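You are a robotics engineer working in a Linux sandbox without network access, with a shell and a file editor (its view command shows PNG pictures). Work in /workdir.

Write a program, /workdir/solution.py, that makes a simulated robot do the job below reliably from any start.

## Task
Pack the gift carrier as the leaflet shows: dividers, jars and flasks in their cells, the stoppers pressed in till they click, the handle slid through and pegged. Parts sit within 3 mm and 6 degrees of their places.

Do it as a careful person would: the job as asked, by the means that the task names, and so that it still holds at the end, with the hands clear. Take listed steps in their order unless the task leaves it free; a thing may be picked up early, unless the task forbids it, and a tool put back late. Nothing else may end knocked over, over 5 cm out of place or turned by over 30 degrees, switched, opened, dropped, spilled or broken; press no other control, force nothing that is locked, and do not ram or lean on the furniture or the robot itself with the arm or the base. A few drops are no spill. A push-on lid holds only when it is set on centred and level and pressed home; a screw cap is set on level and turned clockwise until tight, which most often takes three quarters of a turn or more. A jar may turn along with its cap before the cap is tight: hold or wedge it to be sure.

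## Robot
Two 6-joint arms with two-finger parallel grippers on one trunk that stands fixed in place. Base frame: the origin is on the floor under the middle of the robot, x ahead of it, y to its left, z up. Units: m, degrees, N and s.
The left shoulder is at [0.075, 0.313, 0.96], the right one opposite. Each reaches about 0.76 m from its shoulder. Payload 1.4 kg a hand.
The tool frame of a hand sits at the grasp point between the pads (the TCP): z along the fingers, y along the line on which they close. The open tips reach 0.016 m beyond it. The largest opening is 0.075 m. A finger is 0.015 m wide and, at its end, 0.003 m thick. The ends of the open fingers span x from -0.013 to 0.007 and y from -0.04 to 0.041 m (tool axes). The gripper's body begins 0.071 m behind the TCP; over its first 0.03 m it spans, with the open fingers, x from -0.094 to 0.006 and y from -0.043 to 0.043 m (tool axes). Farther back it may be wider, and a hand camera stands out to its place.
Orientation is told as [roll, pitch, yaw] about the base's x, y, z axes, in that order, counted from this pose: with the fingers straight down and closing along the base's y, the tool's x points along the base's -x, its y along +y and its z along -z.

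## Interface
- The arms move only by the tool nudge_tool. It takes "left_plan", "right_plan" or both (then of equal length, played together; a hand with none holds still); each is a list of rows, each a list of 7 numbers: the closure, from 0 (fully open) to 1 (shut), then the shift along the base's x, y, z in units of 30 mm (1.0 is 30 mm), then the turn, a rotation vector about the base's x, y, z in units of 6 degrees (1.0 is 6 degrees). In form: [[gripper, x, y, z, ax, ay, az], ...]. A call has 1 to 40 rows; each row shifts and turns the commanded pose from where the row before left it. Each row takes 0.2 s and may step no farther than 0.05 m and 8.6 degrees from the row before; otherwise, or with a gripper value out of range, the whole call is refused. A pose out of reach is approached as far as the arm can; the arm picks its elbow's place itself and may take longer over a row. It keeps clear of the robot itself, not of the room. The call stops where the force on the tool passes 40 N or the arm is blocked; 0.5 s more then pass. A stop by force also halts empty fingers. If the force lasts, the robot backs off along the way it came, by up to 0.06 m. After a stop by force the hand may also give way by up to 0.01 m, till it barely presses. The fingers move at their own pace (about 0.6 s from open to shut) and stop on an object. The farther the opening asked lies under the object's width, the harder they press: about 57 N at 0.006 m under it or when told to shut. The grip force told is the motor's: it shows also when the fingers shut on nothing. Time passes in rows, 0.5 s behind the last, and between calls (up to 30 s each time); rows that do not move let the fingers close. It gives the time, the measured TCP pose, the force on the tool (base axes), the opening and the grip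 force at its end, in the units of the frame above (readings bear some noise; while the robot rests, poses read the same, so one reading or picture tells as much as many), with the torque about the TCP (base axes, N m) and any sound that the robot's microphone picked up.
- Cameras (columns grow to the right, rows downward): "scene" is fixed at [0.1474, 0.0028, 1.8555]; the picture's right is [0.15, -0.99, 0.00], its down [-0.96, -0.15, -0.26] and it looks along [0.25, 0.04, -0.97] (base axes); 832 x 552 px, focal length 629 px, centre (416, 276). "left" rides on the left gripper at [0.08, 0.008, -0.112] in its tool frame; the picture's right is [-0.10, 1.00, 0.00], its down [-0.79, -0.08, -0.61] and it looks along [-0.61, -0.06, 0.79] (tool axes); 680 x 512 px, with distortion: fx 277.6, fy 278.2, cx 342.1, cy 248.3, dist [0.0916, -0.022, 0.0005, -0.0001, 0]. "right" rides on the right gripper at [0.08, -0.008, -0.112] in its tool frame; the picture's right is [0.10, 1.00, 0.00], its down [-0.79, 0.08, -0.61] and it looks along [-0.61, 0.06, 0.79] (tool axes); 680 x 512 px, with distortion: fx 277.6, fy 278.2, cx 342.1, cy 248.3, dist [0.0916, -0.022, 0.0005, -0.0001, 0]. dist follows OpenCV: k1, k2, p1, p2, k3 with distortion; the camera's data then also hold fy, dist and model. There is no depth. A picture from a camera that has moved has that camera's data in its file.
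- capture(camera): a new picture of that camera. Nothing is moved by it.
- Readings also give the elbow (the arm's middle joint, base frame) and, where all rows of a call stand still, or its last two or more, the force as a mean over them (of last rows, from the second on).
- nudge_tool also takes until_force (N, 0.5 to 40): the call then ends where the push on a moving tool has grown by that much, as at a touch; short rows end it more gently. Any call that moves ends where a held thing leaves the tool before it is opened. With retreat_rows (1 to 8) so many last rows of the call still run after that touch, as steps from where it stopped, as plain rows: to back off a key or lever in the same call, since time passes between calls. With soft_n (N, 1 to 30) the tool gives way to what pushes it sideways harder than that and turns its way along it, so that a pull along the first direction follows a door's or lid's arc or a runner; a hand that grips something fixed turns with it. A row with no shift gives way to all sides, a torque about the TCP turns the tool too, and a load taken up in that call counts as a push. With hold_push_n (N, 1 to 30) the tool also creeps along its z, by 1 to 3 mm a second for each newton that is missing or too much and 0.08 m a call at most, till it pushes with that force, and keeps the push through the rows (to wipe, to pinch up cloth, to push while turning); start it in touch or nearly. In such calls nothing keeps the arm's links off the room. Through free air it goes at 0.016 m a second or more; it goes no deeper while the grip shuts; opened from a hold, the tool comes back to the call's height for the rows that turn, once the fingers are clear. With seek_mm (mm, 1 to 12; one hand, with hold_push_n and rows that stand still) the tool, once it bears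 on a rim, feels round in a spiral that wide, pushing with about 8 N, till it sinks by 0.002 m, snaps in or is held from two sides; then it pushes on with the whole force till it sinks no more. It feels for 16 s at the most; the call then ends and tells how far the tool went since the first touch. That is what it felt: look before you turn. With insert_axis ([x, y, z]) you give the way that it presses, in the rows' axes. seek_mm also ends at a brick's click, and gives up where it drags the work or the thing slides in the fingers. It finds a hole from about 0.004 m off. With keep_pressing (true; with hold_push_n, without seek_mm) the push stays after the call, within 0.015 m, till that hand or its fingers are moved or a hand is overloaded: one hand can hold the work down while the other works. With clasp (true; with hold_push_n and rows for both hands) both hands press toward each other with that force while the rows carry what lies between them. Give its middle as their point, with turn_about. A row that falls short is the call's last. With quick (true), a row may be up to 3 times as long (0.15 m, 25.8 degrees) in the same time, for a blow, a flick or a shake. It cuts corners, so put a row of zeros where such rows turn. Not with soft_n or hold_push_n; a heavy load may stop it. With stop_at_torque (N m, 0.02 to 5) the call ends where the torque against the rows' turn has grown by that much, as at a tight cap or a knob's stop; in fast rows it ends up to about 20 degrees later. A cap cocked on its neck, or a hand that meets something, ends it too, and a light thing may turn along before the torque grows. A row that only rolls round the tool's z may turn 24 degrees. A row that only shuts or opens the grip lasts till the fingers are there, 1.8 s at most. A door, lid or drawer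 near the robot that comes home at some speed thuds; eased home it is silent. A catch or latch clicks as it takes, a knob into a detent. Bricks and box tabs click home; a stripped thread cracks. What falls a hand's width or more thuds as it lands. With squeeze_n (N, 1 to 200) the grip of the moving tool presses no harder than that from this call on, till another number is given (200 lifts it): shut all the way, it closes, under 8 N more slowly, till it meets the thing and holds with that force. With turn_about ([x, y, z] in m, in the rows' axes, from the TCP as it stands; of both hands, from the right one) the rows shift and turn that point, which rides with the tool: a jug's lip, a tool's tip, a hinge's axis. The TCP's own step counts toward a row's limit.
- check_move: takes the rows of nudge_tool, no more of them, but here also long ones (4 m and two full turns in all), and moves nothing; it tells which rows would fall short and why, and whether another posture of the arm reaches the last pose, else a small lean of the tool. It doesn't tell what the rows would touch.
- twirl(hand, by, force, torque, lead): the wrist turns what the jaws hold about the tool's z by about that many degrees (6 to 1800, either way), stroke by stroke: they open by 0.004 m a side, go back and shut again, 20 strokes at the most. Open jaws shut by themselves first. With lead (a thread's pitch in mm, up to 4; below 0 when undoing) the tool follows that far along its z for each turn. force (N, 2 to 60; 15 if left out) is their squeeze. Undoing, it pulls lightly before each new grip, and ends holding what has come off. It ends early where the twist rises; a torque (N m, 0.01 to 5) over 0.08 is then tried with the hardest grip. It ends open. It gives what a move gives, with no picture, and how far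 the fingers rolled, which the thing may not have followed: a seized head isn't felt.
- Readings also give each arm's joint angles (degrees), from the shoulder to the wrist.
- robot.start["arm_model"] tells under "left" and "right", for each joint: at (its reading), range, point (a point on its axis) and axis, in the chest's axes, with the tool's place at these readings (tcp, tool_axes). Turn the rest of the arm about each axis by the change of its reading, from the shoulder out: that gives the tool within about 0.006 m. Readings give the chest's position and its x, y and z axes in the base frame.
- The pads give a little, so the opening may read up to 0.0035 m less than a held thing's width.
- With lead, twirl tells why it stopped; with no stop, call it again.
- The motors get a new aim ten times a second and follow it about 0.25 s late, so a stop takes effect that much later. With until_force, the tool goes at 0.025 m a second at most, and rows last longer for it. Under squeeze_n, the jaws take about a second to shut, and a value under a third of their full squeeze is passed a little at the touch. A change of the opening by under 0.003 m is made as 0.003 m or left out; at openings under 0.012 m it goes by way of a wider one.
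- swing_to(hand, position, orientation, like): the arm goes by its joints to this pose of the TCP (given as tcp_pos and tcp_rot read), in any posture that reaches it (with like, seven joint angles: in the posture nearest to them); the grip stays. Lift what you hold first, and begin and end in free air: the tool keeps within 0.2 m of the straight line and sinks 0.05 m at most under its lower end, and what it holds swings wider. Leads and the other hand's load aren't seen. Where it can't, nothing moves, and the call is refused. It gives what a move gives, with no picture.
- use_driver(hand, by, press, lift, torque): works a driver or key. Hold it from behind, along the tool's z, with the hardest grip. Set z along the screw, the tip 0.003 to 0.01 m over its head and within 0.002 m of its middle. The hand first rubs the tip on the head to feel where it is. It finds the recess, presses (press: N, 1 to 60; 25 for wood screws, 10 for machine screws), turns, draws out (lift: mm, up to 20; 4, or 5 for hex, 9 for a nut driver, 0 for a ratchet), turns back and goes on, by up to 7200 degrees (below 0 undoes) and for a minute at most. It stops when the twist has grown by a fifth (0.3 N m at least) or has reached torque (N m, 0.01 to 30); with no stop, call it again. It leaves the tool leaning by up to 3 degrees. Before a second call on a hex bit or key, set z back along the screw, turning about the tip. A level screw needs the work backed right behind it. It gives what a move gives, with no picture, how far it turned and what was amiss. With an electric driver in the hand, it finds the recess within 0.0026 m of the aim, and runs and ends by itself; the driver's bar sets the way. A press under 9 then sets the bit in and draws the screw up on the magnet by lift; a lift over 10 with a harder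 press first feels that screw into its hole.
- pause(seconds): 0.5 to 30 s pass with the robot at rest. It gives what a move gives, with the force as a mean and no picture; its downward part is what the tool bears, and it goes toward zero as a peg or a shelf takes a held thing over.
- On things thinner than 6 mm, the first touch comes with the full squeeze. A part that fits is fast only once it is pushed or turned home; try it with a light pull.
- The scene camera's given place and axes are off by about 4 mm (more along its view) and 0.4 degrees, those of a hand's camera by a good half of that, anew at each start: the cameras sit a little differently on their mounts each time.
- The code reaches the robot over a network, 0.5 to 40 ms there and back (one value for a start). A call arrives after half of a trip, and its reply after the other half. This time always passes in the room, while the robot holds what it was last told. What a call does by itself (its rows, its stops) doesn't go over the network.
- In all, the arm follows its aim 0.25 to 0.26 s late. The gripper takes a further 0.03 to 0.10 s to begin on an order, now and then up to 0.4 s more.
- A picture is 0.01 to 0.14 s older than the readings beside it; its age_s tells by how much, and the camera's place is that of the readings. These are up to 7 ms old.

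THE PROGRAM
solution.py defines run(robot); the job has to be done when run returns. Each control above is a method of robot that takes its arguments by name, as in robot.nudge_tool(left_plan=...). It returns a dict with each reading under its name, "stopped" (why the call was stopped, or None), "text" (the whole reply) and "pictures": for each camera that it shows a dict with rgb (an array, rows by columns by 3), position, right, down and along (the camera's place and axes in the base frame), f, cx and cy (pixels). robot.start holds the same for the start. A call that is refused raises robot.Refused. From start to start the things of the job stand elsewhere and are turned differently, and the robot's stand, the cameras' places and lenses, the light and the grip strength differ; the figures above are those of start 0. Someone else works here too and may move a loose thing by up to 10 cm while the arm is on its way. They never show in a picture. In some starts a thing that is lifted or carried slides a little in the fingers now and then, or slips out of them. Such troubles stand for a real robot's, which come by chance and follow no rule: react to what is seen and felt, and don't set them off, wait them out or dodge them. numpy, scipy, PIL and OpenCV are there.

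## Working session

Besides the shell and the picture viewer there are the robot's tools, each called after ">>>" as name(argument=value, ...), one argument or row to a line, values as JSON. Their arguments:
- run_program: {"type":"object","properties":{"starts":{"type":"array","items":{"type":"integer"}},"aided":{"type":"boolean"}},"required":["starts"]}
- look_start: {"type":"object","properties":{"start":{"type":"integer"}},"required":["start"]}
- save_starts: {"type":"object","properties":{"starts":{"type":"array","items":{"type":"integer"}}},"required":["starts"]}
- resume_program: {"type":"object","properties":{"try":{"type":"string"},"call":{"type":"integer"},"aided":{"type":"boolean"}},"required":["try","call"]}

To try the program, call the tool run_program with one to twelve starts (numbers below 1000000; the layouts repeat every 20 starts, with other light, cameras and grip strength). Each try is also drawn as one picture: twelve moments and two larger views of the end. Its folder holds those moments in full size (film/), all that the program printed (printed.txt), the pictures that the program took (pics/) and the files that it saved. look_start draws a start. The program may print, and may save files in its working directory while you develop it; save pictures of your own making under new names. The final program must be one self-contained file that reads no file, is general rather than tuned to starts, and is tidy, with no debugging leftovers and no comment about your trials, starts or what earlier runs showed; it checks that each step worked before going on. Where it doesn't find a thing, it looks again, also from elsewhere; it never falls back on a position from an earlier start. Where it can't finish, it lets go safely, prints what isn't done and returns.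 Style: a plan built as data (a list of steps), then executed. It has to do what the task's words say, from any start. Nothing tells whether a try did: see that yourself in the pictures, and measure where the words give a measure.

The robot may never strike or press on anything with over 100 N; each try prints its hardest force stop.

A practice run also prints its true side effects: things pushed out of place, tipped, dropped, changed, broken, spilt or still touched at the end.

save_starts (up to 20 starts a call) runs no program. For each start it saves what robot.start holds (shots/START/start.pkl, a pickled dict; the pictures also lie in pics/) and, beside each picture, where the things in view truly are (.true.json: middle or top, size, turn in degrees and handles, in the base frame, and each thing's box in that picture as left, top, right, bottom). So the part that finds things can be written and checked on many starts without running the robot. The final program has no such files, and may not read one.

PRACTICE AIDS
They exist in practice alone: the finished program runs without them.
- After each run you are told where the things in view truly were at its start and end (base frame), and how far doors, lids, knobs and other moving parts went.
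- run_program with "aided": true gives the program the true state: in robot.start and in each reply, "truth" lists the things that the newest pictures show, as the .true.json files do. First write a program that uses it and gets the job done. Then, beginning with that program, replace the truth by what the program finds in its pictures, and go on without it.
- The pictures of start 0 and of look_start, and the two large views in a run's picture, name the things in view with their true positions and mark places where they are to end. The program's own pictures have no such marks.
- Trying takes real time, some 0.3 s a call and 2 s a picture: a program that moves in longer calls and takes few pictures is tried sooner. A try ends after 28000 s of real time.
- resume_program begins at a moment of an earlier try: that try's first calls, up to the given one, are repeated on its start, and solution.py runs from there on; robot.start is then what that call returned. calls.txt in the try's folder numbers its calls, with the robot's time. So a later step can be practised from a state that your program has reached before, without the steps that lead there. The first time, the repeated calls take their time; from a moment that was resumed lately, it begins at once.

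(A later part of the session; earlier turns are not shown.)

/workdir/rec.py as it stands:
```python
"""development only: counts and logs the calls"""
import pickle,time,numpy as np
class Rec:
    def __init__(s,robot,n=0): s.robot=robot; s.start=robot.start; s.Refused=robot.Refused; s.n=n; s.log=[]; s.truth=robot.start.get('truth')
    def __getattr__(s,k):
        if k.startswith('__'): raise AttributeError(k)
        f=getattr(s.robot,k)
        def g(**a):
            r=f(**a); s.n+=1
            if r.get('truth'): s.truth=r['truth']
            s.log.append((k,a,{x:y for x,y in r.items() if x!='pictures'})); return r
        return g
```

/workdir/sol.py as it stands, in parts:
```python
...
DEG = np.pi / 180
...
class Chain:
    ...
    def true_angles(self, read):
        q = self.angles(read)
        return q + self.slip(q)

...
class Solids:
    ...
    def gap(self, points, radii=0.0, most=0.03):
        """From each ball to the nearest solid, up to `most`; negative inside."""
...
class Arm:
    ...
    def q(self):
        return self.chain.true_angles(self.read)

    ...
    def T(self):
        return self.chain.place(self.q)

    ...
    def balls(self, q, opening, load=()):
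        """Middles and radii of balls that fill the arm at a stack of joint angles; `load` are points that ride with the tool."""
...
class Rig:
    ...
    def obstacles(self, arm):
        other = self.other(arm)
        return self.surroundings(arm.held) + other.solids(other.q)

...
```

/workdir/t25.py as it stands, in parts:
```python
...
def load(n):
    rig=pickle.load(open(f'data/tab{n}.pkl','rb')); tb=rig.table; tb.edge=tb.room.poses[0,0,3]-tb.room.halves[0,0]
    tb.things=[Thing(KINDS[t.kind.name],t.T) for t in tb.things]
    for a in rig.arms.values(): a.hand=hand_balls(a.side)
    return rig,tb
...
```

```bash
cd /workdir; cat src/n_job.py src/f_fit.py; cat harness.py
```

```text
# ---------------------------------------------------------------- the steps of the job

class Survey:
    """Looks over the table, and finds anew whatever is not where it was."""

    name, attempts = "finding the parts", 14

    def done(self, rig):
        return rig.surveyed and rig.table.carrier

    def ready(self, rig):
        return True

    def perform(self, rig):
        views = rig.tour()
        if rig.table is None:
            rig.calibrate(views)
        else:
            rig.table.follow_boards(views)
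        table = rig.table
        kinds = [KINDS["carrier"]] if rig.holder else KINDS.values()
        for thing in [thing for thing in table.things if thing.kind in kinds and not thing.step]:
            with contextlib.suppress(Lost):
                score = locate(rig, thing, best_views(thing.kind, thing.T, views, table.screens(thing), 8))
                if score > thing.kind.sure - 0.04 or thing is table.carrier:
                    continue
            table.lose(thing)
        for kind in kinds:
            steps = [step for step in PACKING if step.kind is kind and step.host(table) and not step.part(table)]
            table.search(kind, views, [step.place(table) for step in steps if table.lost], 4 + 8 * min(rig.tried[self], 3))
            for step, thing in itertools.product(steps, table.of(kind)):
                if norm(thing.T[:3, 3] - step.place(table)[:3, 3]) < 12 * MM:
                    step.claim(table, thing)
        rig.surveyed = rig.tried[self] > 2 or all(len(table.of(kind)) == CONTENTS.get(kind.name, 1) for kind in kinds)


class DrawNear:
    """Slides the carrier to where both arms reach it well."""

    name, attempts = "drawing the carrier near", 3

    def done(self, rig):
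        table = rig.table
        return table and table.carrier and norm(table.carrier.T[:2, 3] - table.berth) < 25 * MM

    def ready(self, rig):
        return rig.table and rig.table.carrier and not rig.holder

    def perform(self, rig):
        table, carrier = rig.table, rig.table.carrier
        carrier.T = carrier.twin_near(pose(turn(-90 * DEG * EZ)))
        berth = berth_for_carrier(rig, carrier)
        if berth is not None:
            arm, _ = take(rig, carrier, 1 * MM * EZ, Stand(berth, 1 * MM * EZ))
            try:
                expect(arm.line(berth @ inverse(carrier.twin_near(berth)) @ arm.goal, pace=8 * MM, rest=2), "sliding the carrier")
            finally:
                let_go(arm, 5 * MM)
                carrier.T = carrier.twin_near(berth)
                table.put(carrier, pose(turn(EZ * heading(carrier.T[:3, 0])), np.r_[carrier.T[:2, 3], TABLE]))
            locate(rig, carrier, [rig.look(arm.side), rig.look("scene")], 3, 0.1, 0.02)
        table.berth = carrier.T[:2, 3]


SET_DOWN = Insertion.lower, Insertion.release
PRESS_HOME = Insertion.lodge, Insertion.release, Insertion.press
CENTRE = Insertion.centre, Insertion.release


class Pack:
    """Packs one part. Its `seat` and its `way` out are given in the carrier's frame, in millimetres.

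    Before the `narrows`, which lie at these distances from the seat, it has to be `within` so much of its line.
    It sits `on` the part of an earlier step, or else in the carrier itself. `ending` is what brings it home.
    It is put in anew if it is then seen more than `near` from its seat.
    """

    attempts = 7

    def __init__(self, name, seat, way, narrows, ending=SET_DOWN, within=1.5, near=1.8, yaw=0, on=None, short=(), swing=0):
        self.name, self.kind = f"the {name} at {seat[0]:g} mm from the carrier's middle", KINDS[name]
        self.seat, self.way = pose(turn(EZ * yaw * DEG), np.array(seat) * MM), np.array(way) * MM
        self.narrows, self.within, self.near = [each * MM for each in narrows], within * MM, near * MM
        self.ending, self.on, self.short, self.swing = ending, on, short, swing

    def part(self, table):
        return next((thing for thing in table.things if thing.step is self), None)

    def host(self, table):
        return self.on.part(table) if self.on else table.carrier

    def place(self, table):
        """Where the part has to end."""
        if not self.on:
            return table.carrier.T @ self.seat
        return self.host(table).twin_near(self.on.place(table)) @ inverse(self.on.seat) @ self.seat

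    def claim(self, table, thing):
        """Notes that a thing is in. A stopper that has clicked is one with its flask."""
        thing.step, thing.host = self, self.host(table)
        if thing.clicked:
            thing.T, thing.host.shape = self.place(table), STOPPERED_FLASK

    def done(self, rig):
        thing = rig.table and self.part(rig.table)
        if not thing or self.ending is PRESS_HOME:
            return thing and thing.clicked
        place = self.place(rig.table)
        miss = norm(thing.middle - carry(place, self.kind.middle[None])[0])
        lean = angle_between(thing.twin_near(place)[:3, 2], place[:3, 2])
        return miss < min(self.near + 0.3 * MM * thing.refits, 3 * MM) and lean < 5 * DEG

    def ready(self, rig):
        thing = rig.table and self.part(rig.table)
        return rig.table and self.host(rig.table) and not (thing and thing.refits > 3)

    def perform(self, rig):
        table, arm = rig.table, rig.holder
        if arm and (arm.held.kind is not self.kind or arm.failures % 4 == 3 and self.kind.tint is not CARD):
            with contextlib.suppress(NoWay if arm.held.kind is self.kind else ()):
                set_aside(rig, arm)
        thing, R = self.part(table), table.carrier.T[:3, :3]
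        if thing:
            thing.refits += 1
            back = 0.5 * MM if self.ending is CENTRE else self.narrows[-1] + LEAD_IN
            stand = Stand(self.place(table), R @ unit(self.way) * back, short=self.short)
            arm = fetch(rig, thing, stand.way, stand)
        else:
            stand = Stand(self.place(table), R @ self.way, short=self.short, swing=self.swing)
            arm = rig.holder or fetch(rig, self.next_part(table), 40 * MM * EZ, stand)
        Insertion(rig, arm, self, stand).perform()

    def next_part(self, table):
        loose = [thing for thing in table.of(self.kind) if not thing.step]
        if not loose:
            raise Lost(f"no {self.kind.name} is in sight")
        return min(loose, key=lambda thing: thing.T[0, 3] + 0.1 * (thing.T[2, 2] < 0.9) + 0.1 * thing.handicap.max())


FLASKS = [Pack("flask", (x, 32.5, 5.5), (0, 0, 80), [56, -4]) for x in (65, 0, -65)]
BAR = Pack("handle", (0, 0, 141), (262, 0, 0), [238, 38], CENTRE, within=2.0, near=2.0)
PACKING = [
    Pack("long divider", (0, 0, 5.5), (0, 0, 68), [44], near=3, short=(15, 28), swing=32),
    *[Pack("short divider", (x, 0, 5.5), (0, 0, 80), [56, 44], within=1.2, near=3, yaw=90, short=(12,)) for x in (-32.5, 32.5)],
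    *FLASKS,
    *[Pack("stopper", (x, 32.5, 109.4), (0, 0, 35), [11], PRESS_HOME, within=1.0, on=flask) for x, flask in zip((65, 0, -65), FLASKS)],
    *[Pack(name, (x, -32.5, 5.5), (0, 0, 80), [56, -4]) for name, x in (("ajvar jar", -65), ("plum butter jar", 0), ("apricot jar", 65))],
    BAR,
    *[Pack("peg", (x, 0, 135), (0, 0, 48), [24], within=1.0, near=2.5, on=BAR, short=(7, 13)) for x in (-116, 116)]]
PLAN = [Survey(), DrawNear(), *PACKING]


# ---------------------------------------------------------------- working through the plan

def recover(rig, trouble):
    """Gets both hands clear after something has gone wrong."""
    print(f"Trying again: {trouble}")
    rig.surveyed &= isinstance(trouble, NoWay) or bool(rig.holder and isinstance(trouble, Blocked))
    for arm in sorted(rig.arms.values(), key=lambda arm: bool(arm.held or arm.refuge is not None)):
        with contextlib.suppress(Trouble, rig.robot.Refused):
            if arm.held:
                arm.failures += 1
                arm.open_to(0)
                if "left the tool" in str(trouble) or arm.opening < 1 * MM:
                    rig.table.lose(arm.held)
                    arm.held, rig.surveyed = None, False
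            if arm.refuge is not None:
                arm.relax()
                arm.line(arm.refuge)
            if not arm.held:
                rig.park(arm)


def next_step(rig):
    return next((step for step in PLAN if rig.tried[step] < step.attempts and not step.done(rig) and step.ready(rig)), None)


def attempt(rig, step):
    rig.tried[step] += 1
    try:
        step.perform(rig)
    except (Trouble, rig.robot.Refused) as trouble:
        recover(rig, trouble)


def withdraw(rig):
    """Sets down what is still held and takes the hands clear."""
    for arm in sorted(rig.arms.values(), key=lambda arm: not arm.held):
        for _ in range(3):
            try:
                if arm.held:
                    set_aside(rig, arm)
                rig.park(arm)
            except (Trouble, rig.robot.Refused) as trouble:
                recover(rig, trouble)


def run(robot):
    rig = Rig(robot)
    while step := next_step(rig):
        attempt(rig, step)
    withdraw(rig)
    undone = [step.name for step in PACKING if not step.done(rig)]
    print("Not done: " + "; ".join(undone) if undone else "The carrier is packed.")
# ---------------------------------------------------------------- matching outlines

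def lab_image(view):
    if "lab" not in view.cache:
        smooth = cv2.GaussianBlur(view.rgb.astype(np.float32) / 255, (0, 0), 0.6)
        view.cache["lab"] = cv2.cvtColor(smooth, cv2.COLOR_RGB2Lab)
    return view.cache["lab"]


def in_sight(view, points, others):
    """Which points the view shows, with the robot and the solids `others` in the way."""
    seen = sample(view.free, np.round(view.project(points))) > 0
    if seen.any():
        seen[seen] = ~others.hides(points[seen], view.T[:3, 3])
    return seen


def edge_peaks(view, pixels, normals, reach):
    """The five strongest edges across each outline point: their offsets in pixels and strengths from 0 to 1."""
    offsets = np.arange(-reach - 1.5, reach + 1.6, 0.5)
    line = pixels[:, None] + normals[:, None] * offsets[:, None]
    aside = (normals[:, ::-1] * [-1.3, 1.3])[:, None]
    profile = sum(sample(lab_image(view), line + k * aside) for k in (-1, 0, 1)) / 3
    slope = norm(profile[:, 2:] - profile[:, :-2])
    before, middle, after = slope[:, :-2], slope[:, 1:-1], slope[:, 2:]
    peak = (middle > before) & (middle >= after) & (sample(view.free, np.round(line[:, 2:-2])) > 0)
    where = offsets[2:-2] + 0.25 * (before - after) / np.minimum(before - 2 * middle + after, -1e-6) * peak
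    strength = peak * middle ** 2 / (middle ** 2 + 2.5 ** 2)
    best = np.argsort(-strength, axis=1)[:, :5]
    return np.take_along_axis(where, best, 1).T, np.take_along_axis(strength, best, 1).T


def outline_terms(shape, T, view, others, reach):
    """How each seen outline point moves across its edge with the pose, and the edges found near it."""
    points, tangents, seen = shape.outline(carry(inverse(T), view.T[None, :3, 3])[0])
    points, tangents = carry(T, points[seen]), tangents[seen] @ T[:3, :3].T
    seen = in_sight(view, points, others + shape.opaque.at(T))
    seen &= np.abs(dot(unit(points - view.T[:3, 3]), tangents)) < 0.97
    points, tangents = points[seen], tangents[seen]
    if not len(points):
        return np.zeros((6, 0)), np.zeros((5, 0)), np.zeros((5, 0))
    pixels = view.project(points)
    normals = unit(view.project(points + 1e-4 * tangents) - pixels)[:, ::-1] * [-1, 1]
    by_shift = np.stack([dot((view.project(points + 1e-5 * axis) - pixels), normals) for axis in np.eye(3)], 1) / 1e-5
    motion = np.c_[by_shift, np.cross(points - T[:3, 3], by_shift)]
    return motion.T, *edge_peaks(view, pixels, normals, reach)


class Match:
    """A pose, the share of its outline that lies on edges, the count of outline points and the pose's covariance."""

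    def __init__(self, T, score=0.0, count=0, covariance=np.eye(6)):
        self.T, self.score, self.count, self.covariance = T, score, count, covariance


def freedom(shift, spin, R=np.eye(3)):
    """The ways in which a pose may be off: spreads in millimetres and degrees along and about the axes of R."""
    spreads = np.r_[np.broadcast_to(shift, 3) * MM, np.broadcast_to(spin, 3) * DEG]
    return (np.kron(np.eye(2), R) * spreads)[:, spreads > 0]


def fit(shape, T, views, ways, others=Solids(), reaches=(8, 3), seeds=400):
    """The pose near T at which the shape's outline lies best on the edges in the views."""
    start, total = T, np.zeros(ways.shape[1])
    draw = np.random.default_rng(0)
    for round_, reach in enumerate(reaches):
        terms = [outline_terms(shape, T, view, others, reach) for view in views]
        count = sum(motion.shape[1] for motion, _, _ in terms)
        if count < 8:
            return Match(start)
        motion, where, strength = (np.hstack(part) for part in zip(*terms))
        motion, where, strength = ways.T @ motion, where[:, None], strength[:, None]
        share = min(1, 200 / count)

        def agreement(changes, blur):
            miss = where - changes @ motion
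            return miss, strength * np.exp(-0.5 * (miss / blur) ** 2)

        changes = np.zeros((1, len(total)))
        if reach > 3:
            grid = np.arange(-2 * reach, 2 * reach + 1) / 2
            table = (strength * np.exp(-0.5 * ((where - grid[:, None]) / 1.3) ** 2)).max(axis=0)
            table[[0, -1]] = table.mean()
            drawn = draw.normal(size=(seeds, len(total))) * draw.uniform(0.2, 1.3, (seeds, 1)) / (1 + 2 * round_)
            cells = np.clip(2 * (drawn @ motion + reach) + 0.5, 0, len(grid) - 1).astype(int)
            changes = np.r_[changes, drawn[np.argsort(-table[cells, np.arange(count)].sum(axis=1))[:5]]]
        for blur in (2.0, 1.5, 1.2, 1.0, 1.0) if reach > 3 else (1.2, 1.0, 0.8, 0.8, 0.8):
            miss, weights = agreement(changes, blur)
            pull = np.sum(weights ** 2 * miss, axis=0) / (np.sum(weights ** 2, axis=0) + 1e-12)
            weighted = motion * (share / blur ** 2 * weights.max(axis=0))[:, None]
            H = weighted @ motion.T + np.eye(len(total))
            changes = changes + np.linalg.solve(H, weighted @ pull[..., None] - (total + changes)[..., None])[..., 0]
        scores = agreement(changes, 1.0)[1].max(axis=0).mean(axis=-1)
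        best = np.argmax(share * count * scores - 0.5 * dot(total + changes, total + changes))
        total = total + changes[best]
        T = stepped(start, ways @ total)
    return Match(T, scores[best], count, ways @ np.linalg.inv(H[best]) @ ways.T)


"""development only: checkpoints, logs and overlays round sol.py"""
import pickle,time,json,os,copyreg,traceback,sol
from sol import *
from dev import overlay,mont,U,kname
from rec import Rec
def _kind(n): return KINDS[n]
def _step(i): return PLAN[i+2]
copyreg.pickle(Kind,lambda k:(_kind,(k.name,))); [copyreg.pickle(c,lambda s:(_step,(PLAN.index(s)-2,))) for c in (Pack,Survey,DrawNear)]
def _shape(n): return getattr(sol,n)
_names={id(v):k for k,v in vars(sol).items() if isinstance(v,Shape)}
copyreg.pickle(Shape,lambda s:(_shape,(_names[id(s)],)) if id(s) in _names else s.__reduce_ex__(2))
BUF=[]
LOG=[]; OUT=None; S=dict(tag='',n=0,ims=[],lab=[])
def say(*a):
    if BUF: print('%4d'%BUF[-1][0],'   creep',BUF[0][1],' '.join(b[2] for b in BUF),BUF[-1][3],file=OUT); BUF.clear()
    print('%4d'%S['r'].n,*a,file=OUT,flush=True)
def true_miss(rig,thing,T):
    tr=S['r'].truth or []; mid=carry(T,thing.kind.middle[None])[0]; c=[u for u in tr if 'gift' in u['name']]; us=[u for u in tr if kname(u)==thing.kind.name]
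    if not us or not c or not rig.table.carrier or thing.shape is CARRIER: return ''
    u=min(us,key=lambda u:norm(np.array(u['centre'])-mid)); e=mid-u['centre']-(rig.table.carrier.middle-c[0]['centre'])
    return 'err '+f1(e*1000)+' tilt %.0f/%d'%(np.arccos(T[2,2])/DEG,u['tilt'])+(' BAD' if norm(e)>.004 else '')
def f1(v): return ' '.join('%.1f'%x for x in np.ravel(v))
def flush():
    if S['ims']: mont(S['ims'],6,'ov_%s.jpg'%S['tag'],labels=S['lab'])
    S['ims']=[]; S['lab']=[]
def hook():
    bf=sol.best_fit
    def best_fit(rig,thing,views,*a):
        T0=thing.T
        try: m=bf(rig,thing,views,*a); bad=None
        except Lost as e: m=Match(T0); bad=e
        c=thing.kind.middle[None]; d=np.r_[(carry(m.T,c)-carry(T0,c))[0],step_to(T0,m.T)[3:]]*U
        say('   fit',thing.kind.name,''.join(v.name[0] for v in views),'%.2f n%d'%(m.score,m.count),'d',f1(d),true_miss(rig,thing,m.T))
        if (thing.kind.shape is not CARRIER or bad or len(views)==1) and len(views)<4:
            for v in views:
                try: S['ims'].append(overlay(v,[(thing.shape,m.T)],others=rig.table.screens(thing),pad=25,box_=260)); S['lab'].append('%d %s %.2f'%(S['r'].n,v.name[0],m.score))
                except Exception: pass
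        if bad: raise bad
        return m
    sol.best_fit=best_fit
    snd=Arm.send
    def send(self,aims,rest=0,o={}):
        a0=self.aim; r=snd(self,aims,rest); rep=self.rig.reply
        LOG.append(dict(side=self.side,n=S['r'].n,a0=a0,aims=np.array(aims),aim=self.aim,read=self.read,rest=rest,o=o,held=self.held and self.held.kind.name,F=self.reading('ft_force'),stopped=r))
        extra=[l for l in rep['text'].split('\n') if any(w in l.lower() for w in('sound','heard','click','thud','short','slip','left the'))]
        if r or o or extra: say('   send',self.side[0],'->',r,[e for e in extra if e!=r],'F',f1(self.reading('ft_force')))
        return r
    Arm.send=send
    crp=Arm.creep
    def creep(self,goals,point=np.zeros(3),guided=0.,*a):
        for g in goals:
            w=unit((g-self.goal)[:3,3])
            try: crp(self,[g],point,guided,*a)
            finally: m=(carry(g,point[None])-carry(self.T,point[None]))[0]*1000; BUF.append((S['r'].n,self.side[0],'%.1f%s%.0f'%(norm(np.cross(m,w)),'/g'[bool(guided)],m@w),'lead '+f1(self.lead[:3]*1000)+' F '+f1(self.reading('ft_force'))))
    Arm.creep=creep
    prs=Arm.press; st=Arm.steer
    def press(self,goal,point,way):
        ms=[]
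        def steer(self,goal,point,way,gains,give):
            m=(carry(goal,point[None])-carry(self.T,point[None]))[0]*1000; ms.append('%.1f,%.1f/%.0f/%.0fN'%(m[0],m[1],m@way,self.reading('ft_force')@way)); return st(self,goal,point,way,gains,give)
        Arm.steer=steer
        try: return prs(self,goal,point,way)
        finally: Arm.steer=st; say('   press',' '.join(ms),'F',f1(self.reading('ft_force')))
    Arm.press=press
    pk=sol.pick
    def pick(rig,arm,thing,grip,hold):
        G=thing.kind.grips[grip]; say(' pick',thing.kind.name,arm.side,'at',f1(thing.middle*1000),'up %.2f'%thing.T[2,2],'grip',f1(G[:3,3]*1000),'lean %.0f'%(np.arctan2(-G[0,2],-G[2,2])/DEG),'tilt %.0f cost %.1f play %.1f'%(angle_between((hold.T@G)[:3,2],-EZ)/DEG,hold.cost,hold.play*1000))
        pk(rig,arm,thing,grip,hold); say('   opening %.1f'%(arm.opening*1000),arm.reading('finger_force'))
    sol.pick=pick
def key(rep): return [round(x,4) for s in SIDES for x in rep[s+'_tcp_pos']]
def find_ck(start):
    best=[]
    for l in open('/workdir/cks.txt'):
        path,k=l.split(' ',1); best.append((-np.abs(np.array(json.loads(k))-key(start)).max(),path))
    return max(best)[1]
def save(rig):
    k=rig.robot.n
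    open('/workdir/cks.txt','a').write('%s/ck%d.pkl %s\n'%(os.getcwd(),k,json.dumps(key(rig.reply))))
    r,rep=rig.robot,rig.reply; rig.robot=None; rig.reply={a:b for a,b in rep.items() if a!='pictures'}
    pickle.dump((rig,k,r.n),open('ck%d.pkl'%k,'wb')); rig.robot=r; pickle.dump(LOG,open('log.pkl','wb'))
def report(rig,step):
    t=isinstance(step,Pack) and rig.table and step.part(rig.table)
    if not t: return ''
    C=rig.table.carrier.T; want=carry(step.seat,t.kind.middle[None])[0]; s='mine '+f1((carry(inverse(C),t.middle[None])[0]-want)*1000)
    tr=S['r'].truth
    if tr:
        c=[u for u in tr if 'gift' in u['name']]; us=[u for u in tr if kname(u)==t.kind.name]
        if c and us:
            Ct=pose(turn(EZ*c[0]['yaw']*DEG),np.array(c[0]['centre'])-[0,0,.086]); e=min(((carry(inverse(Ct),np.array([u['centre']]))[0]-want,u['tilt']) for u in us),key=lambda x:norm(x[0])); s+=' | true '+f1(e[0]*1000)+' tilt %d'%e[1]
    return s
def verdict(rig):
    r=S['r']; seen={}
    if r.truth is None: return ''
    for c in('scene','left','right'):
        for t in r.capture(camera=c).get('truth',[]): seen[t['name'],tuple(t['centre'])]=t
    c=[u for u in seen.values() if u['name']=='gift carrier']
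    if not c or not rig.table or not rig.table.carrier: return 'no carrier'
    mine=heading(rig.table.carrier.T[:3,0])/DEG; yaw=c[0]['yaw']+180*round((mine-c[0]['yaw'])/180); yaw=np.clip(mine,yaw-.5,yaw+.5)
    Ct=pose(turn(EZ*yaw*DEG),np.array(c[0]['centre'])-[0,0,.086]); out=[]
    for k,s in enumerate(PACKING):
        want=carry(s.seat,s.kind.middle[None])[0]-EZ*.0008*(k>11); es=[(norm(carry(inverse(Ct),np.array([u['centre']]))[0]-want)*1000,u['tilt']) for u in seen.values() if kname(u)==s.kind.name]
        e=min(es) if es else None; out.append('?' if not e or e[0]>60 else '%.1f'%e[0]+('/%d!'%e[1] if 4<e[1]<176 else ''))
    return 'true '+' '.join(out)
def upgrade(rig):
    if not hasattr(rig,'tried'):
        rig.tried=collections.Counter(); rig.surveyed=True; tb=rig.table; tb.lost=[]; tb.berth=tb.carrier.T[:2,3]
        for a in rig.arms.values(): a.failures=0
        for t in tb.things: t.refits=0; t.host=t.step and t.step.host(tb); t.clicked=bool(t.step and t.kind.name=='stopper')
    rig.snapped=False
    for t in rig.table.things+rig.table.lost:
        if not hasattr(t,'shape'): t.shape=STOPPERED_FLASK if any(u.host is t and u.clicked for u in rig.table.things) else t.kind.shape
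        if t.handicap.shape[1]!=len(t.kind.grips): t.handicap=np.zeros((2,len(t.kind.grips)))
def run(robot):
    global OUT
    OUT=open('dev.txt','w'); cfg=json.load(open('/workdir/cfg.json')); r=S['r']=Rec(robot); hook(); t0=time.time()
    if robot.start['time']>1:
        rig,_,r.n=pickle.load(open(find_ck(robot.start),'rb')); upgrade(rig); rig.robot=r; rig.reply=dict(rig.reply,**{k:v for k,v in robot.start.items() if k!='pictures'})
    else: rig=Rig(r)
    rec=sol.recover; notes=[]
    def recover(rig,e):
        where='<'.join(f.name for f in traceback.extract_tb(e.__traceback__)[::-1] if 'harness' not in f.filename and f.name not in('perform','attempt','expect'))
        say('TROUBLE',type(e).__name__,e,where); notes.append('%s@%d %s %s'%(S['tag'],r.n,str(e)[:70].replace('stopped in ',''),where))
        rb,rp=rig.robot,rig.reply; rig.robot=None; rig.reply={a:b for a,b in rp.items() if a!='pictures'}; pickle.dump((rig,0,r.n),open('tr%d.pkl'%r.n,'wb')); rig.robot=rb; rig.reply=rp
        with contextlib.redirect_stdout(OUT): rec(rig,e)
    sol.recover=recover
    try:
        if cfg.get('script'): exec(open(cfg['script']).read(),dict(globals(),rig=rig)); return
        while (step:=next_step(rig)) and PLAN.index(step)-2<cfg.get('until',99) and len(notes)<cfg.get('troubles',6):
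            k=PLAN.index(step)-2; S['tag']=str(k); say('STEP',k,step.name[:22]); n0=r.n
            if isinstance(step,Pack) and step.part(rig.table): notes.append('%d@%d refit %s'%(k,r.n,report(rig,step)))
            attempt(rig,step); S['tag']='%d_%d'%(k,n0); flush(); save(rig)
            say('done' if step.done(rig) else 'NOT done',k,'t %.0f real %.0f'%(rig.reply['time'],time.time()-t0),report(rig,step))
        if not step: withdraw(rig); notes.append(verdict(rig))
    except Exception as e:
        say(traceback.format_exc()); save(rig); print('CRASH',S['tag'],repr(e))
    finally:
        flush(); pickle.dump(LOG,open('log.pkl','wb')); print('\n'.join(notes)); print('undone',[k for k,s in enumerate(PACKING) if not s.done(rig)],'calls',r.n,'real %.0f'%(time.time()-t0))
```

```bash
cd /workdir; cat src/j_find.py
```

```text
# ---------------------------------------------------------------- finding things

CELL = 3 * MM
CLUTTER_HEIGHT = 140
AREA = np.stack(np.meshgrid(np.arange(0.15, 0.78, CELL), np.arange(-0.72, 0.78, CELL), 0.0, indexing="ij"), -1)[:, :, 0]


def cell_of(point):
    return tuple(np.clip(np.round((point[..., :2] - AREA[0, 0, :2]) / CELL).astype(int), 0, np.array(AREA.shape[:2]) - 1).T)


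def likeness(view, pixels, tint):
    """How well the colour at the pixels suits a tint, from 0 to 1."""
    if "tones" not in view.cache:
        lightness, a, b = np.moveaxis(lab_image(view), -1, 0)
        hue = np.arctan2(b, a) / np.float32(DEG)
        wood = (np.abs(hue - WOOD[0]) < WOOD[1]) & (np.hypot(a, b) > 25) & (view.free > 0)
        cast, light = (np.median(hue[wood]) - WOOD[0], np.percentile(lightness[wood], 80)) if wood.sum() > 500 else (0, 62)
        view.cache["tones"] = np.dstack([hue - cast, (lightness + 16) / (light + 16)]).astype(np.float32)
    tones = sample(view.cache["tones"], np.round(pixels))
    return np.exp(-0.5 * (((tones[..., 0] - tint[0]) / tint[1]) ** 2 + ((tones[..., 1] - tint[2]) / tint[3]) ** 2))


def tint_map(views, tint, points):
    """How well the views agree that a tint is at each of the points; the nearer a view, the more it counts."""
    total, count = 0.0, 0.3
    for view in views:
        pixels = view.project(points)
        sight = view.T[:3, 3] - points
        weight = sample(view.free, np.round(pixels)) * np.maximum(sight[..., 2], 0) * view.focal[0] / 1000 / dot(sight, sight)
        total, count = total + weight * likeness(view, pixels, tint), count + weight
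    return np.float32(total / count)


def spots_of(mark, votes, yaws):
    """Where a mark that lies about the origin covers votes and has none round it: how well, the place and the yaw."""
    reach = int(norm(mark.halves).max() / CELL) + 6
    span = np.stack(np.meshgrid(*[np.arange(-reach, reach + 1) * CELL] * 2, 0.0, indexing="ij"), -1)[:, :, 0]
    found = []
    for yaw in yaws * DEG:
        gap = mark.gap(span @ turn(yaw * EZ))
        inside, around = gap < CELL / 2, (gap > CELL) & (gap < 5 * CELL)
        response = cv2.filter2D(votes, -1, np.float32(inside / inside.sum() - around / around.sum()))
        peaks = (response == cv2.dilate(response, np.ones((7, 7)))) & (response > 0.07)
        found += zip(response[peaks], AREA[peaks], itertools.repeat(yaw))
    return found


def find_board(shape, side, views, green):
    """A board is an oblong with the table's green all round it, on its own side of the robot."""
    found = spots_of(Solids(np.eye(4), shape.solids.halves[0], [False]), 1 - green, np.arange(-114, -65, 2))
    _, place, yaw = max((spot for spot in found if spot[1][1] * side > 0), key=lambda spot: spot[0])
    T = pose(turn(yaw * EZ), place + BOARD * EZ)
    return fit(shape, T, views, freedom((4, 4, 8), (0.7, 0.7, 1.2)), reaches=(16, 10, 6, 3, 2), seeds=1200)


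def best_views(kind, T, views, others, most):
    """The views that show most of a thing, and largest."""
    points = carry(T, kind.probes)
    worth = np.array([in_sight(view, points, others).mean() * view.focal[0] / norm(view.T[:3, 3] - points.mean(axis=0))
                      for view in views])
    return [views[k] for k in np.argsort(-worth)[:most] if worth[k] > 0.2 * worth.max()]


def leeway(kind, T, shift, lift, tilt, yaw):
    """How a thing at rest may differ from pose T: in place, height, tilt and yaw, in millimetres and degrees."""
    ways = freedom((shift, shift, lift), (tilt, tilt, yaw))
    if kind.round:
        ways[3:] -= np.outer(T[:3, 2], T[:3, 2] @ ways[3:])
    ways[:3] += np.cross(T[:3, :3] @ kind.middle, ways[3:].T).T
    return ways


def has_tint(kind, T, views, others):
    """Whether the views show a kind's colour where its mark would be."""
    points = carry(T, kind.patch)
    weights, values = [], []
    for view in views:
        values.append(likeness(view, view.project(points[in_sight(view, points, others)]), kind.tint))
        weights.append(np.full(len(values[-1]), view.focal[0] / norm(view.T[:3, 3] - T[:3, 3])))
    return np.concatenate(weights) @ (np.concatenate(values) - 0.24) > 0


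def best_of(kind, poses, views, others):
    """The best match that is reached from some rough poses of one thing."""
    size, shape = kind.radius / MM, kind.shape
    views = best_views(kind, poses[0], views, others, 10)

    def merit(match):
        return match.score * (match.count > 15 * len(views))

    ways = min(2 + size / 8, 7), 1.5, 5 if kind.filled else 150 / size, 12 if kind.round else 3
    rough = [fit(shape, T, views[:5], leeway(kind, T, *ways), others, (14, 10, 6) if size > 30 else (8,)) for T in poses]
    best = max((fit(shape, match.T, views, leeway(kind, match.T, 2, 2, 200 / size, 200 / size), others, (5, 3, 2))
                for match in sorted(rough, key=merit)[-3:]), key=merit) if views else Match(poses[0])
    if not merit(best) or not has_tint(kind, best.T, views, others):
        return Match(best.T)
    for _ in range(3 * (best.score < kind.sure + 0.05)):
        best = max(best, fit(shape, best.T, views, leeway(kind, best.T, 3, 3, 8, 8), others, (12, 6, 3, 2), 1500), key=merit)
    return best


class Table:
    """The table with its two boards and its clutter, and the things of the job on it."""

    def __init__(self, views, boards, points):
        self.things, self.lost, self.berth = [], [], np.zeros(2)
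        self.lay(boards)
        on_board = self.fittings.gap(AREA + (BOARD - 5 * MM) * EZ)
        green = tint_map(views, GREEN, AREA + TABLE * EZ) > 0.5
        first, last = np.argmax(green.mean(axis=1) > 0.2), np.argmax(green.mean(axis=0) > 0.2)
        top = (AREA[..., 0] > AREA[first, 0, 0]) & (AREA[..., 1] > AREA[0, last, 1])
        patches = cv2.morphologyEx(np.uint8(top & ~green & (on_board > 12 * MM)), cv2.MORPH_OPEN, np.ones((23, 23)))
        patches = cv2.connectedComponents(patches)[1]
        clutter = np.isin(patches, np.r_[patches[-1], patches[:, -1]]) & (patches > 0)
        self.edge = AREA[first, 0, 0]
        self.open = top & ~clutter & (AREA[..., 0] < max(T[0, 3] for T in boards) + 0.24)
        self.room = box((self.edge / MM, 2000), (AREA[0, last, 1] / MM, 2000), (0, TABLE / MM))
        for column in range(0, AREA.shape[1] - 6, 7):
            taken = clutter[:, column:column + 7].any(axis=1)
            if taken.any():
                x, y = AREA[np.argmax(taken), column, :2] / MM
                self.room += box((x, 1200), (y, y + 21), (TABLE / MM, TABLE / MM + CLUTTER_HEIGHT))
        tall = points[(points[:, 2] > TABLE + CLUTTER_HEIGHT * MM) & (points[:, 0] > boards[0][0, 3] + 0.15)] / MM
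        if len(tall) > 10:
            low, high = np.percentile(tall, [3, 97], axis=0)
            self.room += box((low[0] - 15, 1200), (low[1] - 50, high[1] + 50), (TABLE / MM, high[2] + 60))
        self.open &= self.room.gap(AREA + (TABLE + 0.1) * EZ) > 0

    def lay(self, boards):
        self.boards = boards
        self.fittings = GLASS_BOARD.solids.at(boards[0]) + CARD_BOARD.solids.at(boards[1])
        self.ground = np.where(self.fittings.gap(AREA + (BOARD - 5 * MM) * EZ) < 0, BOARD, TABLE)

    def follow_boards(self, views):
        """Notes where the boards are now, for they can be pushed."""
        self.lay([fit(shape, T, views, freedom((8, 8, 0), (0, 0, 2)), self.solids(), (24, 12, 6, 3, 2), 1500).T
                  for shape, T in zip((GLASS_BOARD, CARD_BOARD), self.boards)])

    def others(self, *but):
        """All things but these and the small parts that ride on them."""
        return [thing for thing in self.things if thing not in but and not (thing.step and thing.step.on and thing.host in but)]

    def solids(self, *but):
        return sum((thing.solids for thing in self.others(*but)), Solids())

    def screens(self, *but):
        """What may stand in a camera's way."""
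        return sum((thing.opaque for thing in self.things if (thing.host if thing.clicked else thing) not in but), self.fittings)

    def of(self, kind):
        return [thing for thing in self.things if thing.kind is kind]

    @property
    def carrier(self):
        return next(iter(self.of(KINDS["carrier"])), None)

    def put(self, thing, T):
        """Notes a thing's new pose; what rides on it moves along."""
        for rider in self.things + self.lost:
            if rider.host is thing:
                self.put(rider, T @ inverse(thing.T) @ rider.T)
        thing.T = T

    def lose(self, thing):
        self.things.remove(thing)
        self.lost.append(thing)
        for rider in [rider for rider in self.things if rider.host is thing]:
            self.lose(rider)

    def regain(self, thing):
        self.lost.remove(thing)
        self.things.append(thing)
        for rider in [rider for rider in self.lost if rider.host is thing]:
            self.regain(rider)

    def found(self, kind, T):
        """Notes a find, which is the nearest of the lost things of its kind, or else a new one."""
        lost = [thing for thing in self.lost if thing.kind is kind and not thing.host]
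        if not lost:
            return self.things.append(Thing(kind, T))
        thing = min(lost, key=lambda each: norm(each.T[:3, 3] - T[:3, 3]))
        self.put(thing, Thing(kind, T).twin_near(thing.T))
        return self.regain(thing)

    def guesses(self, kind, views):
        """Groups of rough poses, one for each berth of a kind and each spot that the colours suggest, the best first."""
        for board, *place in BERTHS.get(kind.name, []):
            yield [self.boards[board] @ pose(p=np.array(place) * MM)]
        views, pieces = [copy.copy(view) for view in views], self.screens().skins(1)[len(self.fittings.poses):]
        for view in views:
            view.cover(view.pieces + pieces)
        found, allowed = [], self.open & (self.ground < BOARD) if kind.shape is CARRIER else self.open
        for rest in kind.rests:
            centre = carry(rest, kind.centre[None])[0]
            points = AREA + (self.ground + centre[2])[..., None] * EZ
            votes = tint_map(views, kind.tint, points)
            if centre[2] < 40 * MM:
                votes = np.where(self.ground < BOARD, 0.5 * votes + 0.5 * (1 - tint_map(views, GREEN, points)) ** 4, votes)
            yaws = np.arange(-180, 0, 4) if not kind.round else np.arange(0, 180, 45 if abs(rest[2, 2]) < 0.9 else 180)
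            spots = [spot for spot in spots_of(kind.mark.at(moved(rest, -centre)), votes * allowed, yaws) if allowed[cell_of(spot[1])]]
            found += [(merit + (rank < 2), *spot) for rank, (merit, *spot) in enumerate(sorted(spots, key=lambda spot: -spot[0]))]
        found.sort(key=lambda spot: -spot[0])
        while found:
            _, place, yaw = found[0]
            found = [spot for spot in found if norm(spot[1] - place) > kind.radius / 4 + 6 * MM
                     or not kind.round and abs(np.sin(spot[2] - yaw)) > 0.15]
            heights = {self.ground[cell_of(place[:2] + step)] for step in circle(15 * MM, 8)} if allowed is self.open else {TABLE}
            yield [kind.put_at(rest, place + height * EZ, each) for height in sorted(heights) for rest in kind.rests
                   for each in (np.arange(12) * 30 * DEG if kind.round and abs(rest[2, 2]) < 0.9 else [yaw])]

    def fits_in(self, kind, T):
        """Whether a pose keeps clear of what is known, give or take a little."""
        gaps = self.solids().gap(carry(T, kind.core)), self.fittings.gap(carry(T, kind.patch))
        return min(np.percentile(gap, 25) for gap in gaps) > -0.5 * MM

    def search(self, kind, views, hints, patience):
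        """Adds the things of a kind that are missing, as far as the views show them; they may be at the poses `hints`."""
        wanted, doubtful = CONTENTS.get(kind.name, 1), []
        if len(self.of(kind)) == wanted:
            return
        groups = ([T for T in poses if self.fits_in(kind, T)] for poses in self.guesses(kind, views))
        for poses in itertools.chain(([T] for T in hints), itertools.islice(filter(None, groups), patience + 2 * wanted)):
            match = best_of(kind, poses, views, self.screens())
            if match.score < kind.sure:
                doubtful += [match] * bool(match.score > kind.sure - 0.1)
            elif self.fits_in(kind, match.T):
                self.found(kind, match.T)
            if len(self.of(kind)) == wanted:
                return
        for match in sorted(doubtful, key=lambda match: -match.score):
            if len(self.of(kind)) < wanted and self.fits_in(kind, match.T):
                self.found(kind, match.T)
```

```bash
cd /workdir; awk '$1>=300 && $1<=470' runs/028_start15/dev.txt | cut -c1-170 | grep -v "fit carrier" | head -90
```

```text
 300 done 4 t 436 real 517 mine -0.4 -0.7 -0.2 | true -1.1 0.5 -0.0 tilt 0
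 300 STEP 5 the flask at -65 mm fr
 300  pick flask left at 503.1 539.5 787.5 up -0.00 grip -0.2 0.0 48.4 lean -119 tilt 29 cost 0.5 play 7.5
 304    fit flask ll 0.52 n347 d 0.9 0.6 -0.2 0.4 0.0 -0.1 err 2.6 -1.3 -0.2 tilt 90/91
 310    creep l 0.8/3 0.2/3 1.2/1 0.2/1 0.8/-0 1.3/-1 lead 0.2 3.0 -2.2 F -7.4 -1.9 0.9
 311    opening 53.9 52.5
 316    fit flask l 0.61 n60 d -0.0 -5.5 -0.2 5.2 0.1 0.5 err 2.1 -5.4 -0.4 tilt 97/93 BAD
 321    creep l 8.0/-9 2.1/3 0.9/3 0.4/1 0.6g2 lead 6.0 -4.9 -0.1 F 4.2 -1.3 5.6
 326    fit flask ll 0.51 n274 d 0.1 -6.6 -1.3 1.8 -0.0 1.1 err 3.6 -4.9 -1.8 tilt 93/91 BAD
 326  pick flask right at 543.1 -6.6 785.7 up -0.05 grip -5.1 0.0 103.2 lean -63 tilt 32 cost 0.9 play 7.5
 331    fit flask rr 0.65 n267 d -2.8 4.0 2.8 -0.8 -0.1 2.8 err 0.8 -1.0 1.0 tilt 92/91
 337    creep r 3.1/2 3.2/2 2.2/1 0.6/-0 1.4/1 0.6/1 lead 1.5 1.5 -3.1 F 0.4 -0.9 1.9
 338    opening 23.8 53.0
 344    fit flask rl 0.58 n214 d 2.7 2.0 -1.8 0.1 -0.3 0.0 err 0.4 -0.5 -0.0 tilt 3/2
 346    creep r 9.5/-16 2.7/7 lead 6.2 6.1 7.9 F -1.0 -2.9 -0.9
 350    fit flask rl 0.58 n214 d 0.1 0.3 -0.0 0.0 -0.1 0.0 err 0.4 -0.3 -0.8 tilt 2/2
 352    creep r 13.8/-8 7.8/8 lead 7.1 7.3 9.0 F -3.2 -5.3 -1.9
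 356    fit flask rl 0.58 n216 d 0.2 0.2 0.0 -0.1 -0.2 0.0 err 0.3 -0.7 -0.7 tilt 2/2
 358    creep r 14.2/-9 5.4/7 lead 5.5 7.6 8.3 F -3.6 -4.9 -1.9
 362    fit flask rl 0.58 n214 d -0.1 -0.0 -0.0 0.1 0.0 -0.0 err 0.1 -0.8 -0.4 tilt 2/2
 364    creep r 14.7/-9 6.0/7 lead 6.5 7.5 8.2 F -3.4 -4.8 -2.2
 368    fit flask rl 0.57 n216 d 0.0 0.0 0.0 -0.0 -0.0 0.0 err 0.3 0.1 0.0 tilt 2/2
 370    creep r 12.6/-9 6.6/7 lead 6.1 6.8 8.1 F -3.2 -4.4 -1.3
 374    fit flask rl 0.58 n214 d 0.1 0.0 -0.0 -0.1 0.0 0.0 err 0.5 0.1 -0.9 tilt 2/2
 376    creep r 12.8/-7 8.0/8 lead 6.2 7.1 8.4 F -3.7 -5.1 -2.0
 380    fit flask rl 0.60 n215 d 0.1 0.2 -0.1 0.0 0.1 -0.0 err 0.2 0.3 -0.9 tilt 2/2
 380 TROUBLE Blocked the flask does not go in pass_through
 384 NOT done 5 t 548 real 632 
 384 STEP 5 the flask at -65 mm fr
 388    fit flask rl 0.59 n243 d -0.7 -1.2 0.5 -0.0 0.2 -0.0 err -0.6 -0.2 -0.3 tilt 3/3
 390    creep r 14.9/-8 5.9/7 lead 5.5 8.6 8.7 F -2.5 -2.2 -0.9
 394    fit flask rl 0.58 n217 d 0.6 0.5 -0.1 0.2 -0.2 0.0 err 0.4 -0.4 0.1 tilt 2/1
 396    creep r 13.2/-11 6.7/8 lead 6.0 7.0 9.3 F -2.6 -2.9 -0.8
 400    fit flask rl 0.58 n230 d -0.4 -0.1 0.1 0.1 -0.0 -0.0 err -0.7 -0.1 -0.3 tilt 2/2
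 402    creep r 14.9/-9 5.0/8 lead 6.7 7.0 9.0 F -1.6 -3.0 -1.4
 406    fit flask rl 0.59 n227 d -0.1 -0.1 -0.0 0.1 -0.1 -0.0 err -0.6 0.1 0.1 tilt 2/2
 408    creep r 13.8/-9 7.6/8 lead 6.5 7.4 9.2 F -3.4 -4.2 -1.9
 412    fit flask rl 0.58 n229 d -0.0 0.1 -0.0 0.0 -0.1 0.0 err -1.1 -0.0 -0.3 tilt 2/2
 414    creep r 14.4/-9 7.3/9 lead 7.5 7.3 9.7 F -3.7 -4.4 -2.9
 418    fit flask rl 0.60 n227 d -0.0 -0.0 -0.0 0.1 -0.0 -0.0 err -1.1 -0.1 -0.1 tilt 2/2
 420    creep r 14.2/-9 7.1/8 lead 7.0 7.7 8.7 F -2.9 -4.8 -2.2
 424    fit flask rl 0.59 n225 d -0.0 0.1 -0.0 -0.1 0.0 0.0 err -1.1 0.5 -0.4 tilt 2/2
 424 TROUBLE Blocked the flask does not go in pass_through
 428 NOT done 5 t 590 real 694 
 428 STEP 5 the flask at -65 mm fr
 432    fit flask rl 0.55 n212 d 0.1 0.1 -0.1 -0.1 0.2 -0.0 err -0.0 -0.3 -0.6 tilt 4/3
 444    creep r 15.0/-7 8.9/6 1.3/1 0.7/0 1.2g-2 0.4g0 0.3g0 0.6g0 0.4g-0 1.2g2 0.4g-1 0.7g1 lead 6.9 6.6 9.6 F 0.4 -0.2 0.8
 446    fit flask rl 0.61 n179 d 0.4 -0.0 0.1 -0.1 -0.2 0.0 err -0.1 0.1 -0.7 tilt 0/0
 459    creep r 0.8/0 1.4/-1 0.4/0 0.6/1 0.5g2 2.0/-1 0.2/1 2.0/0 2.7/-0 1.6/-3 0.7/1 lead 5.6 6.5 8.8 F -4.2 -4.6 0.9
 463    fit flask rl 0.64 n143 d 0.1 1.8 -0.5 0.2 0.4 0.0 err -2.3 1.6 -0.5 tilt 0/0
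 464 NOT done 5 t 626 real 735 mine -1.7 -1.0 -0.5 | true -0.1 1.5 -0.0 tilt 0
 464 STEP 5 the flask at -65 mm fr
 464  pick flask left at 404.2 94.3 822.9 up 1.00 grip 0.5 0.0 100.1 lean -7 tilt 7 cost 0.2 play 7.5
 469    fit flask ll 0.59 n226 d -0.1 -0.8 1.2 0.2 0.4 0.0 err -2.4 0.8 0.8 tilt 1/0
```

```bash
cd /workdir; awk '$1>=605' runs/028_start27/dev.txt | cut -c1-190 | grep -v "fit carrier" | head -50
```

```text
 612    creep l 3.4/-3 0.8/3 1.0/0 1.3/2 0.4g1 0.9g0 0.6g1 0.5g1 0.9g1 0.3g-1 0.5g-0 0.1g0 lead 2.4 -2.0 -1.9 F 0.2 0.6 -0.5
 614    fit ajvar jar lr 0.73 n179 d -0.4 -1.3 -1.1 -0.5 0.2 -0.0 err -2.8 -2.1 -1.4 tilt 1/1
 619    creep l 0.5/-0 0.2/-1 0.5/-0 0.8/0 0.5g0 lead 1.7 -1.3 -1.7 F 4.9 -3.6 2.6
 623    fit ajvar jar lr 0.72 n203 d 1.9 1.8 -0.1 0.5 -0.3 0.0 err -3.2 -0.9 -0.7 tilt 0/0
 624 done 9 t 867 real 845 mine -1.2 1.2 -0.0 | true -0.6 1.4 0.5 tilt 0
 624 STEP 10 the plum butter jar at
 624  pick plum butter jar left at 485.6 454.1 785.9 up 0.04 grip 0.1 0.0 40.5 lean -77 tilt 16 cost 1.3 play 7.5
 628    fit plum butter jar ll 0.57 n370 d -0.6 -0.1 0.1 -0.3 0.0 -0.4 err -19.2 3.0 -2.4 tilt 88/90 BAD
 634    creep l 2.3/3 1.7/2 1.1/0 1.0/-0 1.0/1 0.5/1 lead 2.7 -3.0 -2.3 F -0.4 -0.7 2.4
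 635    opening 54.8 58.2
 639    fit plum butter jar l 0.72 n96 d -1.0 0.3 0.6 0.5 2.7 -0.1 err -20.2 1.9 3.6 tilt 5/5 BAD
 643    creep l 6.3/-8 4.3/-2 2.6/-2 1.8/1 lead 7.3 -2.0 8.4 F -18.8 -3.2 17.0
 643 TROUBLE NoWay the way leads out of reach line<relax<put_down<fetch
Trying again: the way leads out of reach
 644 NOT done 10 t 901 real 869 
 644 STEP 10 the plum butter jar at
 644 TROUBLE NoWay the plum butter jar cannot be set down as it lies in the hand hover<__init__
Trying again: the plum butter jar cannot be set down as it lies in the hand
 645 NOT done 10 t 902 real 869 
 645 STEP 10 the plum butter jar at
 645 TROUBLE NoWay the plum butter jar cannot be set down as it lies in the hand hover<__init__
Trying again: the plum butter jar cannot be set down as it lies in the hand
 646 NOT done 10 t 903 real 870 
```

```bash
cd /workdir; cat > t44.py <<'E'
import sys,pickle,harness
from sol import *
rig,k,n=pickle.load(open(sys.argv[1],'rb'))
np.set_printoptions(precision=1,suppress=True)
for a in rig.arms.values():
    print(a.side,'q',a.q/DEG,'low',a.chain.low/DEG,'high',a.chain.high/DEG,'T',a.T[:3,3]*1000,'z',a.T[:3,2]*100,'aimq',a.chain.true_angles(a.aim)/DEG,'held',a.held and a.held.kind.name, 'open',a.opening)
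    P,r=a.balls(a.q[None],a.opening); g=rig.obstacles(a).gap(P,r)[0]; i=g.argmin(); print('  gap',g[i]*1000,i,len(g),P[0,i]*1000)
for t in rig.table.things: print(t.kind.name,t.middle*1000,'%.2f'%t.T[2,2],bool(t.step))
E
OMP_NUM_THREADS=1 python t44.py runs/028_start27/tr643.pkl; ls runs/028_start27/film | head -20; cat ed.py
```

```text
left q [ 40.8 -47.9 138.3 -69.3 -53.   14. ] low [-173.  -178.     8.   -74.2  -88.  -118. ] high [148.   28.  161.2 101.8  88.  118. ] T [431.8 453.6 803.9] z [ 95.8 -20.  -20.4] aimq [ 39.7 -45.5 138.1 -76.9 -53.3  14.5] held plum butter jar open 0.0548
  gap 1.3785269 163 177 [300.6 485.  744.8]
right q [-36.9 -88.8  76.7  93.8   5.9 -36.7] low [-148.  -178.     8.   -74.2  -88.  -118. ] high [173.   28.  161.3 101.8  88.  118. ] T [ 329.1 -454.1 1033.4] z [ 18.9   0.5 -98.2] aimq [-37. -89.  77.  94.   6. -37.] held None open 0.0751
  gap 30.0 0 177 [ 335.5 -414.9 1020.6]
carrier [426.2 -28.  846.3] 1.00 False
long divider [425.9 -28.2 794.5] 1.00 True
short divider [426.6 -60.6 794. ] 1.00 True
short divider [425.1   4.4 793.7] 1.00 True
handle [ 493.3 -337.3  787.4] 1.00 False
ajvar jar [393.   37.1 813.6] 1.00 True
plum butter jar [430.5 454.5 811.9] 1.00 False
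apricot jar [511.3 241.4 818.2] 1.00 False
flask [457.2  37.4 822.5] 1.00 True
flask [460.8 -94.5 823.2] 1.00 True
flask [459.3 -28.1 823.1] 1.00 True
peg [ 461.2 -405.9  776.8] -0.00 False
peg [ 436.2 -464.7  778.4] -0.12 False
stopper [457.1  37.4 882.4] 1.00 True
stopper [461.2 -94.2 883.1] 1.00 True
stopper [459.6 -28.2 883. ] 1.00 True
00_0s.png
01_35s.png
02_82s.png
03_132s.png
04_159s.png
05_227s.png
06_281s.png
07_391s.png
08_485s.png
09_603s.png
10_825s.png
11_903s.png
def sub(f,*pairs):
    f='/workdir/'+(f if '.' in f else __import__('glob').glob('/workdir/src/'+f+'_*.py')[0][9:]); s=open(f).read()
    for a,b in zip(pairs[::2],pairs[1::2]):
        if isinstance(a,tuple): a=s[s.index(a[0]):s.index(a[1],s.index(a[0])) if a[1] else None]
        assert s.count(a)==1,(f,a,s.count(a)); s=s.replace(a,b)
    open(f,'w').write(s)
```

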